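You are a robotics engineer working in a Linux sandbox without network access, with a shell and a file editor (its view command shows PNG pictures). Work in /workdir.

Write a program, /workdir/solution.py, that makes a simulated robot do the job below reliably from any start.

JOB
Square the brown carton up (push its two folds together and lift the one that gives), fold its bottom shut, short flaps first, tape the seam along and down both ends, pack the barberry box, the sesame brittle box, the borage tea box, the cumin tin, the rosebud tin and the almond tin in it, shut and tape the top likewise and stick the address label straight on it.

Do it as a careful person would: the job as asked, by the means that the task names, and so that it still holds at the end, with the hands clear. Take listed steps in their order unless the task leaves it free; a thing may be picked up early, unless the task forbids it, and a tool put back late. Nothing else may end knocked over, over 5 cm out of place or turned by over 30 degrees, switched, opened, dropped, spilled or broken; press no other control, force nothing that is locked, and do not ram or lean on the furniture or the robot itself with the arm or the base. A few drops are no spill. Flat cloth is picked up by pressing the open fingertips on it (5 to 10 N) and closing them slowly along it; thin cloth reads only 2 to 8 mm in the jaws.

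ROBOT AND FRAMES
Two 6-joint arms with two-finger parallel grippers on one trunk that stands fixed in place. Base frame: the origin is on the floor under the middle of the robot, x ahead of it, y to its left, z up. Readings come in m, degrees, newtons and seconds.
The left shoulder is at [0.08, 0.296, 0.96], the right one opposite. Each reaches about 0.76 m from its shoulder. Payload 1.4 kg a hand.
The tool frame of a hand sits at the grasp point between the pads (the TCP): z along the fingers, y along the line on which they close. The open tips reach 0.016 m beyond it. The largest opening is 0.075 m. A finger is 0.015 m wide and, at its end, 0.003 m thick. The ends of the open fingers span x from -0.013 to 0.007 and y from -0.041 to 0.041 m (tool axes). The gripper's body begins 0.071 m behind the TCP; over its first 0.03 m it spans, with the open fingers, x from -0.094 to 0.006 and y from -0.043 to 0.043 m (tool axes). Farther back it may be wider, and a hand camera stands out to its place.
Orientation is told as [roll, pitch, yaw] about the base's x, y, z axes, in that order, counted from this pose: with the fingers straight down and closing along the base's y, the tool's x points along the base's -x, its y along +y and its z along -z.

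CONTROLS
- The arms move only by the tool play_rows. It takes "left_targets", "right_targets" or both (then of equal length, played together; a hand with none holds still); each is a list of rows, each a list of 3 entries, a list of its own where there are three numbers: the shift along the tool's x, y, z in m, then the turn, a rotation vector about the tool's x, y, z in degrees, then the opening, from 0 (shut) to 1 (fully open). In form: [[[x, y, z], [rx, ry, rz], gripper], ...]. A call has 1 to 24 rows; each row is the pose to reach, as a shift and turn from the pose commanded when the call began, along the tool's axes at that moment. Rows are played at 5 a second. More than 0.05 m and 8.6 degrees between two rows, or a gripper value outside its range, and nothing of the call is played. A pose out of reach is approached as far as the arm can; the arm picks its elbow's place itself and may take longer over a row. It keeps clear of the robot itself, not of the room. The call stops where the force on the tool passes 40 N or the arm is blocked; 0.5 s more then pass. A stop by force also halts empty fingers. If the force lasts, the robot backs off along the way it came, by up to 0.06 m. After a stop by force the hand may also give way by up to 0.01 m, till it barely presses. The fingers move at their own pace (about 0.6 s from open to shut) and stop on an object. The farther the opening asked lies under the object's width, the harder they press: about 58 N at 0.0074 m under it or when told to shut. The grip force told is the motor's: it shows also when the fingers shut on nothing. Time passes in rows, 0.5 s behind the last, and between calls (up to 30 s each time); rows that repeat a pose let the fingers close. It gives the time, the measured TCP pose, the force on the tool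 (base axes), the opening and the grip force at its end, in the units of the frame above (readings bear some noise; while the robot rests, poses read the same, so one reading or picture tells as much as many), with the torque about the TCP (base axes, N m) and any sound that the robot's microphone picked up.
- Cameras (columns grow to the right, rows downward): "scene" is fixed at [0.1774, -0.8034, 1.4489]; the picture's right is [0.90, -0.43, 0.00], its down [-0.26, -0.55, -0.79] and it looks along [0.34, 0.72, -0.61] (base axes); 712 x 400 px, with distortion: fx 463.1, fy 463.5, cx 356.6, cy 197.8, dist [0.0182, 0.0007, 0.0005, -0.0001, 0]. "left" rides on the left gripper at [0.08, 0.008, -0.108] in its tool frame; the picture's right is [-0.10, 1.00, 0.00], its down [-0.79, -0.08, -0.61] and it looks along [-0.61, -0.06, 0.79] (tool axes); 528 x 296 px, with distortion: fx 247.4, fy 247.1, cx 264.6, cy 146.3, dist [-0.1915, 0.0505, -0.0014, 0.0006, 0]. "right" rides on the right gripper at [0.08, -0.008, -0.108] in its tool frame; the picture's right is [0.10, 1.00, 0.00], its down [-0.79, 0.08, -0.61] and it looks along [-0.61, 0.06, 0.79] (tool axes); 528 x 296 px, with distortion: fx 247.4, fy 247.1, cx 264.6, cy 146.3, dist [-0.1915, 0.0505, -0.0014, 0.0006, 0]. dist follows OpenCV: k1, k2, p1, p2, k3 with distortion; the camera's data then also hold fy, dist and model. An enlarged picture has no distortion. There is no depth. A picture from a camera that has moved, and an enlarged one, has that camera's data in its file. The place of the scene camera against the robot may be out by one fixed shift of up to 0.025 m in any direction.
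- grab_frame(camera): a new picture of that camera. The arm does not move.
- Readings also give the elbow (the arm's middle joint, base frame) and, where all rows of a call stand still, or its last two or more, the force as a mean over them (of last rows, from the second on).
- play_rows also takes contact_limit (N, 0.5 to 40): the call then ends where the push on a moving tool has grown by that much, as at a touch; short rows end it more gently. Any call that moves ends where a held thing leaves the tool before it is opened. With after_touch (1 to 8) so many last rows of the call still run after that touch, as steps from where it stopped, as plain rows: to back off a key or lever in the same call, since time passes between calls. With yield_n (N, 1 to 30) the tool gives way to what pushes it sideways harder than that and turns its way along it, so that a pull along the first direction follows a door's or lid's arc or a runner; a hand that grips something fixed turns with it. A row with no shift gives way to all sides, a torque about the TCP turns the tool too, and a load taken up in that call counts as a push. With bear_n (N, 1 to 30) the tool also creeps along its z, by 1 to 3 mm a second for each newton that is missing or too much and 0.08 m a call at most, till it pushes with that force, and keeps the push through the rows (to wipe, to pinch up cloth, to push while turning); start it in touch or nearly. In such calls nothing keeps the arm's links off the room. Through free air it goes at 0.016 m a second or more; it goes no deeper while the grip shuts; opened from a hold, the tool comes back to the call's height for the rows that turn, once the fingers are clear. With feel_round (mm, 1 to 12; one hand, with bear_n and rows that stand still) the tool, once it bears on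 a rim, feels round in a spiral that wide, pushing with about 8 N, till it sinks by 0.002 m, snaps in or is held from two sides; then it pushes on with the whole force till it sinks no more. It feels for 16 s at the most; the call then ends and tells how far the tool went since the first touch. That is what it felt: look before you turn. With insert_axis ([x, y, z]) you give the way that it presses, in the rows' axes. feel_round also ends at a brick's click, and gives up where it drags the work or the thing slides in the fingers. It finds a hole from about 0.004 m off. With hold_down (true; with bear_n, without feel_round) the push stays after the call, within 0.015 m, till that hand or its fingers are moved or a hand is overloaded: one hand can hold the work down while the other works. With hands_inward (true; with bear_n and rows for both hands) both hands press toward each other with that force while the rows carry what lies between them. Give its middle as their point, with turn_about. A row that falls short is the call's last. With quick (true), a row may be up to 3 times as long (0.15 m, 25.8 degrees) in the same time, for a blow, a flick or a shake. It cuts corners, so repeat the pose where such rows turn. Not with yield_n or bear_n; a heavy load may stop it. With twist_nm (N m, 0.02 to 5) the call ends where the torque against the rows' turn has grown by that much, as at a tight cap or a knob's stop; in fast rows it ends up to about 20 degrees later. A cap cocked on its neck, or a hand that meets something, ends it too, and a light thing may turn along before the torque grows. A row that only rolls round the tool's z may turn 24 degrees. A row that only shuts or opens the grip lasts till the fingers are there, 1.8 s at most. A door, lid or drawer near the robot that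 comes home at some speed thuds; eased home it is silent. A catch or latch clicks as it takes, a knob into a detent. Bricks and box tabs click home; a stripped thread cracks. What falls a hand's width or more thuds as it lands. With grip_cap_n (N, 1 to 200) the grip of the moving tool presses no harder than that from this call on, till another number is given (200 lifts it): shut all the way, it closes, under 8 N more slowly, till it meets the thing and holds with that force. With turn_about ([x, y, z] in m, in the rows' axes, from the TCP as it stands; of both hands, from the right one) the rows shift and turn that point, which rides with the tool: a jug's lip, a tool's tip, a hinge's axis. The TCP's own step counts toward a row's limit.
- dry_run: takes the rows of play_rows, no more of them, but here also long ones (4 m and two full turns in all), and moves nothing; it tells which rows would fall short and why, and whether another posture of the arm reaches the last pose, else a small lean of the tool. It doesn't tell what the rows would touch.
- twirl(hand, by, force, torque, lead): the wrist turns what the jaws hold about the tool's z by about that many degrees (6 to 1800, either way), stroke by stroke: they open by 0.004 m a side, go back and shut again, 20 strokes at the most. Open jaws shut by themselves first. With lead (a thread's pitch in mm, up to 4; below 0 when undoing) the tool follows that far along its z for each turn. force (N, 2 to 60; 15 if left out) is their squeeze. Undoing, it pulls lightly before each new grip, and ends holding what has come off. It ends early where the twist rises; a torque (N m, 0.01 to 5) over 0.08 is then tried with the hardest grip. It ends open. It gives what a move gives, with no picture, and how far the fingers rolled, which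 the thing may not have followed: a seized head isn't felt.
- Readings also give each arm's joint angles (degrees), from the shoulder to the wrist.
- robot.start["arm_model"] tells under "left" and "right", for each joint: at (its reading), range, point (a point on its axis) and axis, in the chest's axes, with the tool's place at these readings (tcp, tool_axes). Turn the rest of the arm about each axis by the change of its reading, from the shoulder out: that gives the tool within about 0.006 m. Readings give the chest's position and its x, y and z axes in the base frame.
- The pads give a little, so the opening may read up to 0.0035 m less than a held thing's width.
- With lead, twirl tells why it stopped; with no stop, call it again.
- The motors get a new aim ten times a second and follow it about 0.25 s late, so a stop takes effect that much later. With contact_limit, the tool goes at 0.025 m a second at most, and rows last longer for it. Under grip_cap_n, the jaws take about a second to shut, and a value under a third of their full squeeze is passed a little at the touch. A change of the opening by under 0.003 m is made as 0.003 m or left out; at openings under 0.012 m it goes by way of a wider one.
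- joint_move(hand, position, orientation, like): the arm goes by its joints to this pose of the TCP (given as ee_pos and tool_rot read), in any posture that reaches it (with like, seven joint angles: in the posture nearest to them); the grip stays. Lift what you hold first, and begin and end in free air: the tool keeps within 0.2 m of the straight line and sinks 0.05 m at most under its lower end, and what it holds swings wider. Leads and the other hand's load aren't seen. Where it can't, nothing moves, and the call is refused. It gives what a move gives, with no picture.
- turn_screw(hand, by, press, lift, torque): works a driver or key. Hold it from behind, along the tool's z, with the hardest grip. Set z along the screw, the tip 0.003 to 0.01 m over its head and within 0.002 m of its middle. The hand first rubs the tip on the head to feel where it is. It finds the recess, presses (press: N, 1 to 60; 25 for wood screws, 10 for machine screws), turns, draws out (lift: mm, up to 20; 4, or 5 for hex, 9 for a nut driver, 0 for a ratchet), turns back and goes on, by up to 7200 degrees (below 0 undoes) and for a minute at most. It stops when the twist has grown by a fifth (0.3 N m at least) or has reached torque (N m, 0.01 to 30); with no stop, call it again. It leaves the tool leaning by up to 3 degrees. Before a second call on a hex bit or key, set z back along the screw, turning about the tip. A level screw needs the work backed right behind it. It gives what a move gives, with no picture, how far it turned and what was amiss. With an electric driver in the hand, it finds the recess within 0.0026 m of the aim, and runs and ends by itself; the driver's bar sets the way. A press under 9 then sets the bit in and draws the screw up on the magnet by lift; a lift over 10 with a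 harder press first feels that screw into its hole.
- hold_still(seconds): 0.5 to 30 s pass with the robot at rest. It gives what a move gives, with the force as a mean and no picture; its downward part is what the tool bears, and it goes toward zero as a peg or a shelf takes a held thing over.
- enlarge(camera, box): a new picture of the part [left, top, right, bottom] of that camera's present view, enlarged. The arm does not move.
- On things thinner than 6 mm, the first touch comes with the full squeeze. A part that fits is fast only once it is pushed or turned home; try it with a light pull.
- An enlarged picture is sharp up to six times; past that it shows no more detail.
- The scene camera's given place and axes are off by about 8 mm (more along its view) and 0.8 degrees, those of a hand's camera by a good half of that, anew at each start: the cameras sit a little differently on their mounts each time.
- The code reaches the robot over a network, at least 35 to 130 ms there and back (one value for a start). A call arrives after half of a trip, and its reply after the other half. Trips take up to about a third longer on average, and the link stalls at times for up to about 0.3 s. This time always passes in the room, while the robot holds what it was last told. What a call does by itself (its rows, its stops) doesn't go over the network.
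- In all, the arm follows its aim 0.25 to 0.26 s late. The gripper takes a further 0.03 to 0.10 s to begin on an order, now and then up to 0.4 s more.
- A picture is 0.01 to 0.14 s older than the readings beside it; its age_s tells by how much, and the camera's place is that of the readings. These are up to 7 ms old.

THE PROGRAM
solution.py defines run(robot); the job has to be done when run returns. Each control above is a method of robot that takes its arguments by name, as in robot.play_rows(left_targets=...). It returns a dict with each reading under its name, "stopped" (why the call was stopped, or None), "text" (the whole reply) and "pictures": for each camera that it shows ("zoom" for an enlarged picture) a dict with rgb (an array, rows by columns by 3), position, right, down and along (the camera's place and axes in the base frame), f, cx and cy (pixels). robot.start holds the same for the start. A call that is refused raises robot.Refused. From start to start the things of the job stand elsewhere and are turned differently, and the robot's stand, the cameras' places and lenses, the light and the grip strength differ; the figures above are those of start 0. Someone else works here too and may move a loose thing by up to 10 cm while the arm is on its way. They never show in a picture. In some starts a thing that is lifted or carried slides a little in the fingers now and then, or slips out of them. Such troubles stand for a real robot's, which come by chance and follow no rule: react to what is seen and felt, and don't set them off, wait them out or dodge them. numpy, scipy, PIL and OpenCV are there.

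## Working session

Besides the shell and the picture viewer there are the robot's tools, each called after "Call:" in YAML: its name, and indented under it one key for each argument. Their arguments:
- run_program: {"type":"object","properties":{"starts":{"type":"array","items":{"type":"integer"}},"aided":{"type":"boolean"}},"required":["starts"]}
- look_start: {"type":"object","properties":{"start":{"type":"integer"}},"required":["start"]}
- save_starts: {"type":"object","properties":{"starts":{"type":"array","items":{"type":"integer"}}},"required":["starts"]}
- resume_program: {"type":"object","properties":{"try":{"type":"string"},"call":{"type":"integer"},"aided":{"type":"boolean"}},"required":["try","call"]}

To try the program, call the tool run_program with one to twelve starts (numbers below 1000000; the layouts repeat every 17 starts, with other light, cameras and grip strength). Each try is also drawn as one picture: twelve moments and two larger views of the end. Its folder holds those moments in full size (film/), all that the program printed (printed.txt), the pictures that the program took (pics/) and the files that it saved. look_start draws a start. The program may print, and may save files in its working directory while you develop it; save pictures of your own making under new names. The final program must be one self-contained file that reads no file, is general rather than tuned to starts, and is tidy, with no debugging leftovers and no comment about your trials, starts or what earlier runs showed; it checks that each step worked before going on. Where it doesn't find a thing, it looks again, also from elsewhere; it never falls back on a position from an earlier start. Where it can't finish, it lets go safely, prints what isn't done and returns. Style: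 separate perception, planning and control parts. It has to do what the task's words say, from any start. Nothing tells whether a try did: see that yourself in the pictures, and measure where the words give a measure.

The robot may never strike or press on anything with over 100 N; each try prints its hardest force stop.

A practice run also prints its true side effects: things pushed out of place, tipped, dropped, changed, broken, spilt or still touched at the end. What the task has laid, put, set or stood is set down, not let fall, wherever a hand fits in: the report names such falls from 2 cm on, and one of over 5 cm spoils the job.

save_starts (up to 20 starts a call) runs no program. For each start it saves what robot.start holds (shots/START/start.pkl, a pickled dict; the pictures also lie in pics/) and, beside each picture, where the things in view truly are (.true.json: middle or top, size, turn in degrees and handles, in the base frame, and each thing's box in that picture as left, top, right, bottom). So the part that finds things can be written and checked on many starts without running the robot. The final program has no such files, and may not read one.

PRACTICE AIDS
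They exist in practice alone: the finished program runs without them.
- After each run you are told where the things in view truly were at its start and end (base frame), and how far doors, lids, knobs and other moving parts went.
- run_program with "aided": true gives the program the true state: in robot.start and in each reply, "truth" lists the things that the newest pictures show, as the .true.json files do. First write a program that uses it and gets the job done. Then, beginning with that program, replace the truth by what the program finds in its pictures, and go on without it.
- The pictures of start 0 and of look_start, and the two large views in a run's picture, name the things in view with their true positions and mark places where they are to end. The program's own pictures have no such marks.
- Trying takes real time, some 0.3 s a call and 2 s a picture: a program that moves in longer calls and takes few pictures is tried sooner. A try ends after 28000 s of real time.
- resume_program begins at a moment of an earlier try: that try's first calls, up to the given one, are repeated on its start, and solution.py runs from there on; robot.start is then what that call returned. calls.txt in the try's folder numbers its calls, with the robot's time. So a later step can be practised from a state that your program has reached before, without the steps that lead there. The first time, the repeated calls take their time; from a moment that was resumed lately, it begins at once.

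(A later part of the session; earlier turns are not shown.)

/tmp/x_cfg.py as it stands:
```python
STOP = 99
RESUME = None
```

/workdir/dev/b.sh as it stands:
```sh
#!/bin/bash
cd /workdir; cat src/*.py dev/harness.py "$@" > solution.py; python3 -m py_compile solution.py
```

```bash
cd /workdir && wc -l src/*.py && cat dev/go.sh
```

```text
   252 src/a_geom.py
   215 src/b_things.py
   446 src/c_see.py
   177 src/d_plan.py
   259 src/e_moves.py
   221 src/f_control.py
   224 src/g_eyes.py
   389 src/h_work.py
   441 src/i_work.py
    58 src/j_job.py
  2682 total
#!/bin/bash
# dev/go.sh STOP [RUN K] [extra.py] : build; with RUN K resume before step K
cd /workdir; python3 - "$@" > /tmp/x_cfg.py <<'P'
import sys,base64,zlib,glob
a=sys.argv[1:]; print('STOP =',a[0])
if len(a)>2:
    d=glob.glob(f'runs/{a[1]}')[0]; b=open(f'{d}/ck{a[2]}.pkl','rb').read()
    print('RESUME =',repr(base64.b64encode(zlib.compress(b)).decode()))
    exec(open('dev/lib.py').read()); print('try',d[5:],'call',undump(b)[3],file=sys.stderr)
else: print('RESUME = None')
P
dev/b.sh dev/x_run.py /tmp/x_cfg.py $4
```

```bash
cd /workdir && cat src/f_control.py
```

```text
# ======================================================================================
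# Control: the two hands, in true poses and wanted forces
# ======================================================================================

FULL_OPENING = 0.075
PARKED = {"left": vec(50, -20, 110, 60, 0, 0), "right": vec(-85, -20, 110, 60, 0, 0)}


class Held:
    """A thing in a hand: its place in the tool frame, and where and how it was taken."""

    def __init__(self, name, place, origin, width, opening, weight):
        self.name, self.origin, self.width, self.opening, self.weight = name, origin, width, opening, weight
        self.shift_to(place)

    def shift_to(self, place):
        self.place, self.middle, self.balls = place, middle_of(self.name, place), balls_of(solids_of(self.name, place))


class Hands:
    def __init__(self, robot, world):
        self.robot, self.world = robot, world
        self.arms = {hand: Arm(hand) for hand in HANDS}
        self.held = dict.fromkeys(HANDS)
        self.grip = dict.fromkeys(HANDS, 1.0)
        self.trim = {hand: np.zeros(6) for hand in HANDS}
        self.sense = {hand: np.zeros(6) for hand in HANDS}
        self.ordered, self.aims, self.angles, self.sounds = {}, {}, {}, []
        self.take(robot.start)
        self.start_anew([])

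    # Readings

    def take(self, reply):
        self.reply = {key: value for key, value in reply.items() if key != "pictures"}
        self.sounds += [line for line in reply.get("text", "").splitlines() if line.startswith("heard")]
        for hand in HANDS:
            q = joints_for(hand, self.read_pose(hand))[0]
            change = q - self.angles.get(hand, q)
            self.sense[hand] = np.where(np.abs(change) > 0.3, np.sign(change), self.sense[hand])
            self.angles[hand] = q

    def read_pose(self, hand):
        return pose(self.reply[hand + "_ee_pos"], from_angles(*self.reply[hand + "_tool_rot"]))

    def slack(self, hand):
        """How far the links are from their readings, but for the fixed offsets."""
        loads = self.loads(hand, self.aims[hand]) if hand in self.aims else ()
        return self.arms[hand].give(self.angles[hand] + self.arms[hand].offsets, loads) - GEAR_LAG * self.sense[hand]

    def joints(self, hand):
        return self.angles[hand] + self.arms[hand].offsets + self.slack(hand)

    def pose(self, hand):
        return self.arms[hand].pose_at(self.joints(hand))

    def width(self, hand):
        return self.reply[hand + "_grip_width"]

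    def loads(self, hand, aim):
        held = self.held[hand]
        return [(aim.force, aim.point)] + ([(Z * held.weight, apply(aim.pose, held.middle))] if held else [])

    def balls(self, hand):
        return arm_balls(self.arms[hand], self.joints(hand), self.width(hand), self.held[hand] and self.held[hand].balls)

    def space(self, hand, *without, width=None, alone=False):
        width = self.width(hand) if width is None else width
        other = None if alone else self.balls(OTHER[hand])
        return Space(self.arms[hand], width, self.world.solids(*without), other, self.held[hand] and self.held[hand].balls)

    # Movements

    def resync(self, hand):
        """Order the hand to where it is, so that the ordered pose is known again."""
        here = self.read_pose(hand)
        self.ordered[hand], self.trim[hand] = here, np.zeros(6)
        self.aims[hand] = Aim(self.pose(hand))
        try:
            self.take(self.robot.joint_move(hand=hand, position=here[:3, 3].tolist(), orientation=to_angles(here[:3, :3]).tolist()))
        except self.robot.Refused:
            pass

    def start_anew(self, resting):
        """A stop cancels the orders of both hands: the resting ones take up their aims again."""
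        aims = {hand: self.aims[hand] for hand in resting}
        for hand in HANDS:
            self.resync(hand)
        if aims:
            self.move(0.008, **aims)

    def play(self, rows, grips=None, **options):
        """Play ordered poses, given as one list for each hand that moves."""
        self.grip.update(grips or {})
        count = max(map(len, rows.values()))
        rows = {hand: poses + poses[-1:] * (count - len(poses)) for hand, poses in rows.items()}
        for first in range(0, count, 24):
            targets = {}
            for hand, poses in rows.items():
                steps = [inverse(self.ordered[hand]) @ p for p in poses[first:first + 24]]
                targets[hand + "_targets"] = [[s[:3, 3].tolist(), turn_vector(s).tolist(), float(self.grip[hand])] for s in steps]
            try:
                self.take(self.robot.play_rows(**targets, **options))
            except self.robot.Refused as refusal:
                raise Trouble(f"a move was refused ({refusal})") from None
            reason = self.reply["stopped"] or next((line for line in self.reply["text"].splitlines() if "short" in line), None)
            if reason:
                log('STOP', reason)  #D
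                self.start_anew([hand for hand in HANDS if hand not in rows])
                raise Trouble(f"a move ended early ({reason})")
            self.ordered.update({hand: poses[first:first + 24][-1] for hand, poses in rows.items()})

    def order(self, hand, aim):
        q = self.arms[hand].order(aim.pose, self.loads(hand, aim)) + self.trim[hand]
        within = np.clip(q, JOINT_LOW + 0.7, JOINT_HIGH - 0.7)
        if np.abs(q - within).max() > 5 or self.arms[hand].joints(aim.pose)[1] < -5:
            raise Trouble(f"the {hand} hand cannot reach where it is needed")
        return arm_frames(hand, within)[1]

    def move(self, step=0.02, grips=None, options=None, **paths):
        """Take each named hand straight through its poses or aims; lists of one length keep in step."""
        paths = {hand: [a if isinstance(a, Aim) else Aim(a) for a in (way if isinstance(way, list) else [way])]
                 for hand, way in paths.items()}
        count = max(map(len, paths.values()))
        orders = {hand: [self.ordered[hand]] + [self.order(hand, aim) for aim in way + way[-1:] * (count - len(way))]
                  for hand, way in paths.items()}
        rows = {hand: [] for hand in paths}
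        for k in range(count):
            gaps = [gap(way[k], way[k + 1]) for way in orders.values()]
            parts = max(1, *[math.ceil(max(far / step, angle / min(7.5, 500 * step))) for far, angle in gaps])
            for hand, way in orders.items():
                rows[hand] += [within_limits(hand, blend(way[k], way[k + 1], (n + 1) / parts)) for n in range(parts)]
        self.aims.update({hand: way[-1] for hand, way in paths.items()})
        self.play(rows, grips, **(options or {}))

    def wait(self, seconds):
        self.take(self.robot.hold_still(seconds=seconds))

    def settle(self, *hands, within=0.0012):
        """Make up for the joints' friction at the present aims, in free air."""
        for _ in range(3):
            off = [hand for hand in hands if np.linalg.norm(self.lag(hand)) > within]
            if not off:
                break
            for hand in off:
                self.trim[hand] += 0.8 * (self.arms[hand].joints(self.aims[hand].pose)[0] - self.joints(hand))
            self.move(**{hand: self.aims[hand] for hand in off})

    def lag(self, hand):
        """From the point of the present aim as it is to where it should be."""
        aim = self.aims[hand]
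        return aim.point - apply(self.pose(hand) @ inverse(aim.pose), aim.point)

    def set_grip(self, squeeze=None, **widths):
        """Open or shut to widths in metres; squeeze caps the grip force."""
        rows = {hand: [self.ordered[hand]] for hand in widths}
        self.play(rows, {hand: min(1.0, width / FULL_OPENING) for hand, width in widths.items()},
                  **({"grip_cap_n": squeeze} if squeeze else {}))
        if squeeze:
            self.play({hand: poses * 3 for hand, poses in rows.items()})

    def travel(self, hand, goal, width=None):
        """Go through free air to a pose or to joint angles, and open to a width on the way."""
        arm = self.arms[hand]
        start, goal = self.joints(hand), goal if goal.ndim == 1 else arm.joints(goal)[0]
        space = self.space(hand, width=max(self.width(hand), width or 0))
        route = space.route(start, goal) or space.route(start, goal, 0.012)
        if route is None:
            raise Trouble(f"the {hand} arm finds no way")
        self.trim[hand], rows = np.zeros(6), [self.ordered[hand]]
        for q in route:
            fine = [self.order(hand, Aim(arm.pose_at(start + (q - start) * share)))
                    for share in np.linspace(0, 1, 3 + int(np.abs(q - start) @ JOINT_REACH / 0.01))]
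            for p, following in zip(fine, fine[1:]):
                far, angle = gap(rows[-1], following)
                if far > (0.025 if self.held[hand] else 0.04) or angle > 7:
                    rows += spaced(rows[-1], p)
            rows += spaced(rows[-1], fine[-1]) + [fine[-1]]
            start = q
        self.aims[hand] = Aim(arm.pose_at(goal))
        self.play({hand: rows[1:]}, None if width is None else {hand: min(1.0, width / FULL_OPENING)})

    def arrive(self, width, step=0.02, **ways):
        """Travel to the first of some poses, go straight on through the others, and settle."""
        for hand, way in ways.items():
            self.travel(hand, way[0], width)
        self.move(step, **{hand: way[1:] for hand, way in ways.items()})
        self.settle(*ways)

    def take_hold(self, what, thickness, squeeze, *hands):
        self.set_grip(squeeze, **dict.fromkeys(hands, 0))
        self.check_hold(what, thickness, *hands)

    def check_hold(self, what, thickness, *hands):
        if not all(self.holds(hand, thickness) for hand in hands):
            raise Trouble(f"the {what} is not in the fingers")

    def holds(self, hand, thickness):
        return abs(self.width(hand) - thickness) < min(0.005, thickness * 0.6)

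    def heard(self, sound):
        """Whether a sound came since this was last asked."""
        sounds, self.sounds = self.sounds, []
        return any(sound in line for line in sounds)

    def park(self, *hands):
        for hand in hands:
            if np.abs(self.joints(hand) - PARKED[hand]).max() > 3:
                self.travel(hand, PARKED[hand])


def spaced(a, b):
    far, angle = gap(a, b)
    parts = max(1, math.ceil(max(far / 0.045, angle / 8)))
    return [blend(a, b, (n + 1) / parts) for n in range(parts)]


def within_limits(hand, p):
    return arm_frames(hand, np.clip(joints_for(hand, p)[0], JOINT_LOW + 0.7, JOINT_HIGH - 0.7))[1]
```

```bash
cd /workdir && cat src/h_work.py
```

```text
# ======================================================================================
# The job, piece by piece
# ======================================================================================

FLAP_READING, HANDLE_READING = 0.003, 0.022


class Work:
    """What all pieces of the job share."""

    def __init__(self, hands, eyes):
        self.hands, self.eyes, self.world = hands, eyes, hands.world

    def ease(self, ways, width, *without, enough=0.02, carried=None):
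        """How comfortably the hands take their poses among the things on the table."""
        return ease_of(self.hands.arms, ways, self.world.solids(*without)[1:], width, enough, carried)

    def way_in(self, hand, p, by=0.075):
        return way_in(self.hands.arms[hand], p, by)

    def pick(self, name, plan, width, opening, squeeze, weight):
        """Take a loose thing. plan() gives the hand, the grip, and the pose to close in, both in the thing's frame."""
        hands, places = self.hands, self.world.places
        for _ in range(4):
            hand, grip, closing = plan()
            planned = places[name]
            hands.travel(hand, self.way_in(hand, planned @ closing)[0], opening)
            if not self.eyes.spot(name, [self.eyes.view(hand)]):
                self.eyes.seek(name, hand)
            elif gap(planned @ closing, places[name] @ closing)[0] < 0.012:
                break
        else:
            raise Trouble(f"the {name} does not stay in place")
        way = self.way_in(hand, places[name] @ closing)
        hands.move(**{hand: way})
        hands.settle(hand)
        hands.take_hold(name, width, squeeze, hand)
        hands.held[hand] = Held(name, inverse(grip), places[name] @ closing @ inverse(grip), width, opening, weight)
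        lifted = shifted(places.pop(name) @ closing, Z * 0.02)
        hands.move(**{hand: [lifted, self.way_in(hand, lifted, 0.055)[0]]})
        hands.check_hold(name, width, hand)
        return hand

    def put(self, hand, place):
        """Set what a hand holds down on the table."""
        hands, held = self.hands, self.hands.held[hand]
        way = self.way_in(hand, place @ inverse(held.place))
        hands.arrive(None, **{hand: way[:2] + [shifted(way[2], Z * 0.006)]})
        hands.check_hold(held.name, held.width, hand)
        hands.held[hand], self.world.places[held.name] = None, place
        hands.move(0.006, **{hand: Aim(way[2], -Z * 0.5)})
        hands.set_grip(**{hand: held.opening})
        hands.move(**{hand: way[::-1]})

    def let_go(self):
        """After a trouble: free the fingers, set back what is still held, and take the hands clear."""
        hands = self.hands
        for hand, held in hands.held.items():
            if held and not hands.holds(hand, held.width):
                below = (hands.pose(hand) @ held.place)[:2, 3]
                hands.held[hand], self.world.places[held.name] = None, pose((*below, held.origin[2, 3]), held.origin[:3, :3])
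        with contextlib.suppress(Trouble):
            hands.move(0.01, **{hand: hands.pose(hand) for hand in HANDS})
        for action, hand in itertools.product((self.withdraw, self.set_back, hands.park), HANDS[::-1]):
            with contextlib.suppress(Trouble):
                action(hand)

    def withdraw(self, hand):
        hands = self.hands
        if hands.holds(hand, FLAP_READING):
            hands.set_grip(**{hand: 0.026})
        if hands.space(hand).clearance(hands.joints(hand)) < 0.025:
            hands.move(0.012, **{hand: self.way_in(hand, hands.pose(hand))[1::-1]})

    def set_back(self, hand):
        if self.hands.held[hand]:
            self.put(hand, self.hands.held[hand].origin)


class Goods(Work):
    """The boxes and tins."""

    SQUEEZE, WEIGHT = 14, 0.7

    def clear(self):
        """Set the goods that are in the carton's way, or behind it, where they can be packed from."""
        places, flat = self.world.places, Flat(self.hands, self.eyes)
        for name in GOODS:
            if name not in places:
                self.eyes.seek(name, "left")
        reserved = np.vstack([flat.swept(), self.work_room()])
        awkward = [name for name in GOODS if not self.packable(name, places[name], True)]
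        pending = [name for name in GOODS if Obstacles(solids_of(name, places[name])).distance(reserved) < 0.015
                   or (name in awkward and places[name][1, 3] < 0.2)]
        pending.sort(key=lambda name: -np.linalg.norm(places[name][:3, 3] - ARM_BASE["left"]))
        needed = {name: self.hand_room(name) for name in pending}

        def kept_free(name):
            return np.vstack([reserved] + [needed[other] for other in pending if other != name])

        while pending:
            name = best_of(pending, lambda name: self.plan_fetch(name, kept_free(name))[0], "the goods", 0.6)
            self.fetch(name, kept_free(name))
            pending.remove(name)

    def hand_room(self, name):
        """Balls that fill the room which the left hand needs near the table to take a good."""
        poses = [self.world.places[name] @ closing for _, closing in fetching_grips(name)]
        p = best_of(poses, lambda p: max(1e-3, self.grip_ease(name, "left", p, True)), f"the {name}", 0.7)
        balls = put(p, hand_balls(75))
        return balls[balls[:, 2] - balls[:, 3] < TABLE + 0.06]

    @staticmethod
    def work_room():
        spots = (SHORT_SPOT, LONG_SPOT, PACKING_SPOT)
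        return np.array([(x, y, TABLE + 0.02, 0.155) for x, y, _ in spots])

    def opening(self, name):
        return min(FULL_OPENING, width_of(name) + 0.022)

    def grip_ease(self, name, hand, p, alone=False, carton=None):
        carton = carton or self.world.carton
        solids = self.world.solids(*(GOODS if alone else [name]), "carton")[1:] + (carton.solids() if carton.up[2] > 0.5 else [])
        return ease_of(self.hands.arms, {hand: self.way_in(hand, p)}, solids, self.opening(name), 0.012)

    def packing_spin(self, name, place, alone=False):
        """The ease of the best packing grip on a good at a place, and that grip's spin."""
        carton = self.world.carton if self.world.carton.foot else Carton.standing(*PACKING_SPOT, foot=90)
        return max((self.grip_ease(name, "left", place @ packing_grip(name, spin), alone, carton), spin) for spin in spins_of(name))

    def packable(self, name, place, alone=False):
        return self.packing_spin(name, place, alone)[0] > 0.5

    def free_places(self, name, reserved):
        """Places on the table's left part, the roomiest and handiest first."""
        world = self.world
        others = Obstacles(world.solids(name)[1:])
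        options = []
        for x, y in itertools.product(np.arange(0.24, 0.68, 0.025), np.arange(0.2, 0.7, 0.025)):
            point = vec(x, y, TABLE + GOODS[name].half[2])
            ball, radial = np.r_[point, GOODS[name].half[0]][None], point - ARM_BASE["left"]
            room = min(balls_apart(ball, reserved) * 3 - 0.045, others.distance(ball), world.room_on_table(point) * 2 - 0.07)
            if room > 0.02:
                cost = abs(np.linalg.norm(radial[:2]) - 0.38) * 0.2 - min(room, 0.055)
                options += [(cost + abs(skew) * 0.0003, lying(x, y, heading(radial) + 90 + skew, point[2])) for skew in (0, 25, -25)]
        return [place for _, place in sorted(options, key=lambda option: option[0])]

    def plan_fetch(self, name, reserved):
        """Ease, hand, grip, closing pose and new place for moving a good."""
        place, targets, best = self.world.places[name], self.free_places(name, reserved), (0, None, None, None, None)
        targets = list(itertools.islice((t for t in targets if self.packable(name, t)), 8)) or targets[::1 + len(targets) // 16]
        for (grip, closing), hand in itertools.product(fetching_grips(name), HANDS):
            first = self.grip_ease(name, hand, place @ closing)
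            for target, spin in itertools.product(targets if first > best[0] else (), spins_of(name)):
                turned = target @ pose(axes=turn(Z, spin))
                ease = min(first, self.grip_ease(name, hand, turned @ grip))
                if ease > best[0]:
                    best = ease, hand, grip, closing, turned
                if ease == first:
                    break
            if best[0] > 0.7:
                break
        return best

    def fetch(self, name, reserved):
        plans = []

        def plan():
            plans.append(best_of([self.plan_fetch(name, reserved)], lambda found: found[0], f"the {name}"))
            return plans[-1][1:4]

        hand = self.pick(name, plan, width_of(name), self.opening(name), self.SQUEEZE, self.WEIGHT)
        log('fetch', name, hand, plans[-1][0], plans[-1][4][:2, 3], self.hands.width(hand))  #D
        self.put(hand, plans[-1][4])

    def pack(self, name):
        world, hands, flaps = self.world, self.hands, Flaps(self.hands, self.eyes)
        flaps.lead(*packing_spot(name))
        hands.park("right")
        self.eyes.seek(name, "left")
        if not self.packable(name, world.places[name]):
            self.fetch(name, self.work_room())

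        def plan():
            ease, spin = self.packing_spin(name, world.places[name])
            if ease <= 0:
                raise Trouble(f"there is no room to take the {name}")
            return "left", packing_grip(name, spin), packing_grip(name, spin)

        self.pick(name, plan, width_of(name), self.opening(name), self.SQUEEZE, self.WEIGHT)
        arm = hands.arms["left"]
        hands.travel("left", way_into_carton(arm, world.carton, name)[0])
        flaps.glance()
        if not stands_at(world.carton, *packing_spot(name), 0.035):
            raise Trouble("the carton has moved")
        way = way_into_carton(arm, world.carton, name)
        hands.move(left=way[:2])
        hands.settle("left")
        hands.move(left=way[2:])
        hands.check_hold(name, width_of(name), "left")
        log('packed', name, mm(hands.lag('left')), hands.width('left'))  #D
        hands.set_grip(left=width_of(name) + 0.006)
        hands.held["left"] = None
        hands.move(left=way[::-1])
        if not self.eyes.sees_inside(name):
            self.eyes.view_from("left", world.carton.centre, 0.3, 80)
            if not self.eyes.sees_inside(name):
                raise Trouble(f"the {name} is not to be seen in the carton")


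class Flat(Work):
    """From the flat carton to a tube that stands."""

    def look(self, shear=None, doubt=0.5):
        eyes = self.eyes
        eyes.carton_on_side(eyes.views_of_carton(), shear, doubt)

    def plan_lift(self, carton, without):
        """The ease, hand and lean for standing a squared carton up."""
        def ease(hand, lean):
            grip = lifting_grip(carton, hand, lean)
            way = [backed(grip, 0.04), grip] + standing_up(carton, hand, lean)
            return self.ease({hand: way}, FULL_OPENING, "carton", *without, enough=0.01) - abs(lean - 30) * 0.005

        return max((ease(hand, lean) - 0.05 * (hand == "left"), hand, lean) for hand in HANDS for lean in (30, 40, 50))

    def spot(self):
        """Where the flat carton is to be squared."""
        now = self.world.carton
        x, y = now.wall("front")[0][:2]

        def ease(carton):
            poses = [fold_pushers(carton, angle=angle, spare=spare) for angle, spare in ((0, 0.02), (50, 0), (110, 0))]
            pushing = self.ease({hand: [p[hand] for p in poses] for hand in HANDS}, 0, "carton", *GOODS, enough=0.012)
            return min(pushing, self.plan_lift(carton.opened(52), GOODS)[0] * 1.6) if pushing > 0 else pushing

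        places = sorted(itertools.product((0.445, 0.46), np.arange(0.02, 0.25, 0.02)), key=lambda p: math.hypot(p[0] - x, p[1] - y))
        options = [now] * bool(0.43 < x < 0.47 and abs(heading(now.u) - 90) < 8) + [Carton.on_side(*p, 90, now.shear) for p in places]
        return best_of(options, ease, "squaring the carton", 0.8)

    @staticmethod
    def sliding(start, goal):
        """Steps of the flat carton: first to its left, then round and on."""
        a, b = (vec(*c.wall("front")[0][:2], heading(c.u)) for c in (start, goal))
        aside = vec(a[0], max(a[1], b[1]), a[2])
        return [Carton.on_side(*values, start.shear) for values in (a, *between(a, aside, 2), *between(aside, b, 4))]

    def swept(self):
        """Balls that fill the room which the flat carton and the left hand will need."""
        steps = self.sliding(self.world.carton, self.spot())
        hand = [put(fold_pushers(c, spare=0.02)["left"], hand_balls(0)) for c in (steps[0], steps[-1])]
        return np.vstack([balls_of(c.solids()) for c in steps[::2]] + hand)

    def pushing_plan(self, steps):
        """The fold_pushers' settings for as many of the steps as can be made in one go."""
        styles = sorted(itertools.product((38, 25, 12), (0, 20, -15, 35)), key=lambda style: abs(style[0] - 38) + abs(style[1]))
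        for count in range(len(steps), 1, -1):
            def ease(hand, offset, lean, pitch):
                poses = [fold_pushers(c, (lean, lean), (pitch, pitch), offset, spare=0.012)[hand] for c in steps[:count]]
                return self.ease({hand: poses}, 0, "carton", enough=0.012) - (abs(lean - 38) + abs(pitch)) * 0.004

            plans = [(offset, [max((ease(hand, offset, *style), *style) for style in styles) for hand in HANDS])
                     for offset in (0, 0.04, -0.04, 0.075, -0.075, 0.11, -0.11)]
            offset, (left, right) = max(plans, key=lambda plan: min(plan[1])[0] - abs(plan[0]))
            if min(left, right)[0] > 0.15:
                return steps[:count], ((left[1], right[1]), (left[2], right[2]), offset)
        raise Trouble("there is no room for the hands at the carton's folds")

    def reach_folds(self, *style, higher=0.0):
        """Bring the fingertips against the folds; tells how to shift them for the table's height as it was felt."""
        hands = self.hands

        def poses(spare, rise):
            return {hand: shifted(p, rise[hand]) for hand, p in fold_pushers(self.world.carton, *style, spare=spare).items()}

        near = fold_pushers(self.world.carton, *style, spare=0.013)
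        hands.arrive(0, **{hand: self.way_in(hand, near[hand], 0.06) for hand in HANDS})
        hands.move(0.005, **{hand: Aim(shifted(p, Z * (TABLE + 0.001 - tips_of(p)[2])), -Z * 4) for hand, p in near.items()})
        rise = {hand: Z * (np.clip(-hands.lag(hand)[2], -0.008, 0.008) + higher * (hand == "right")) for hand in HANDS}
        hands.move(0.005, **poses(0.013, rise))
        hands.move(0.004, **poses(0.002, rise))
        hands.settle(*HANDS, within=0.001)
        hands.move(0.003, **poses(-0.004, rise))
        log('rise', mm([r[2] for r in rise.values()]), [mm(hands.lag(h)) for h in HANDS])  #D
        return rise

    def leave_folds(self):
        hands, u = self.hands, self.world.carton.u
        hands.move(0.008, **{hand: shifted(hands.pose(hand), SIDE[hand] * u * 0.006 + Z * 0.004) for hand in HANDS})
        hands.move(**{hand: self.way_in(hand, hands.aims[hand].pose, 0.06)[0] for hand in HANDS})

    def slide(self):
        hands = self.hands
        for _ in range(5):
            self.look(doubt=2)
            goal = self.spot()
            if gap(goal.place, self.world.carton.place)[0] < 0.012 and gap(goal.place, self.world.carton.place)[1] < 6:
                return
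            steps, style = self.pushing_plan(self.sliding(self.world.carton, goal))
            log('slide', len(steps), style, goal.wall('front')[0])  #D
            rise = self.reach_folds(*style)

            def aims(carton, force, spare=0.0):
                return {hand: Aim(shifted(p, rise[hand] - Z * 0.001), -(SIDE[hand] * carton.u + Z * 0.2) * force)
                        for hand, p in fold_pushers(carton, *style, spare=spare).items()}

            hands.move(0.006, **aims(steps[0], 5))
            log('clamped', [mm(hands.lag(h)) for h in HANDS])  #D
            hands.move(0.012, **{hand: [aims(c, 5)[hand] for c in steps] for hand in HANDS})
            log('slid', [mm(hands.lag(h)) for h in HANDS])  #D
            self.world.carton = steps[-1]
            self.leave_folds()
        raise Trouble("the carton does not slide into place")

    def raise_tube(self):
        carton = self.world.carton
        if carton.up[2] < 0.5:
            if carton.shear < 35:
                self.square()
            else:
                self.look(doubt=15)
            self.stand_up()
        Flaps(self.hands, self.eyes).look(12, (4, 4, 4, 4))

    def square(self):
        """The right fold gives only to a push on its very crease: the fingertip's height is corrected by each failure."""
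        higher = 0.0
        for _ in range(6):
            self.slide()
            correction = self.push_folds(higher)
            higher += correction
            if not correction:
                self.look(doubt=15)
                if self.world.carton.shear > 35:
                    return
        raise Trouble("the carton does not open")

    def push_folds(self, higher):
        """Push the folds together, lift the right one and lead it over beyond square; else tell how to change the height."""
        hands, carton = self.hands, self.world.carton
        rise = self.reach_folds(higher=higher)

        def push(angle, force, lift=0.06, step=0.005):
            """Tells how much closer the fingertips are than the folds would be at this angle."""
            poses = fold_pushers(carton, angle=angle)
            line = unit(tips_of(poses["right"]) - tips_of(poses["left"]))
            ways = (-carton.u - Z * 0.1, carton.u + Z * lift) if angle <= 45 else (-carton.u * 0.75 - Z * 0.25, -line)
            hands.move(step, **{hand: Aim(shifted(poses[hand], rise[hand]), way * force) for hand, way in zip(HANDS, ways)})
            closer = (hands.lag("right") - hands.lag("left")) @ line
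            log('push', angle, force, mm(closer), mm(hands.lag('left')), mm(hands.lag('right')))  #D
            return closer - force * 0.00025

        flat = push(0, 5, -0.15)
        for angle, force in ((8, 6), (8, 12), (10, 17), (13, 19), (24, 17), (24, 22), (24, 27)):
            closer = flat if flat > 0.015 else push(angle, force, 0.06 * (force > 6))
            if closer > 0.018 or flat > 0.015 or (angle == 24 and closer > flat - 0.003):
                break
        slipped = max(flat + 0.003, closer) > 0.018
        if slipped or closer < flat - 0.003:
            push(0, 4, 0, 0.01)
            self.leave_folds()
            return -0.0015 if slipped else 0.0012
        for angle, force in ((32, 8), (45, 5), (55, 4), (66, 4), (77, 4), (88, 4), (97, 4), (107, 4)):
            push(angle, force, step=0.008)
        left, right = (hands.aims[hand].pose for hand in HANDS)
        hands.move(0.008, left=left, right=shifted(right, (Z - carton.u) * 0.03))
        self.world.carton = carton.opened(52)
        hands.move(left=self.way_in("left", left)[0], right=relaxed(hands.arms["right"], shifted(right, Z * 0.03 - carton.u * 0.13)))
        return 0

    def stand_up(self):
        """Lift the tube by its upper bottom flap, until it stands bottom up."""
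        hands, carton = self.hands, self.world.carton
        _, hand, lean = self.plan_lift(carton, ())
        hands.park(OTHER[hand])
        grip = lifting_grip(carton, hand, lean)
        hands.arrive(FULL_OPENING, **{hand: [backed(grip, 0.04), grip]})
        hands.move(0.007, {hand: 0}, {"grip_cap_n": 25}, **{hand: shifted(grip, Z * 0.045)})
        way = standing_up(carton, hand, lean)
        hands.move(**{hand: shifted(grip, Z * 0.06)})
        hands.take_hold("flap", FLAP_READING, 25, hand)
        hands.move(0.012, **{hand: way})
        hands.check_hold("flap", FLAP_READING, hand)
        centre = way[-1][:3, 3] + carton.up * 0.075 * sind(carton.shear) + carton.u * 0.075 * cosd(carton.shear)
        self.world.carton = Carton.standing(*centre[:2], heading(carton.u), carton.shear)
        hands.set_grip(**{hand: 0.04})
        hands.move(**{hand: self.way_in(hand, way[-1], 0.065)[1::-1]})
```

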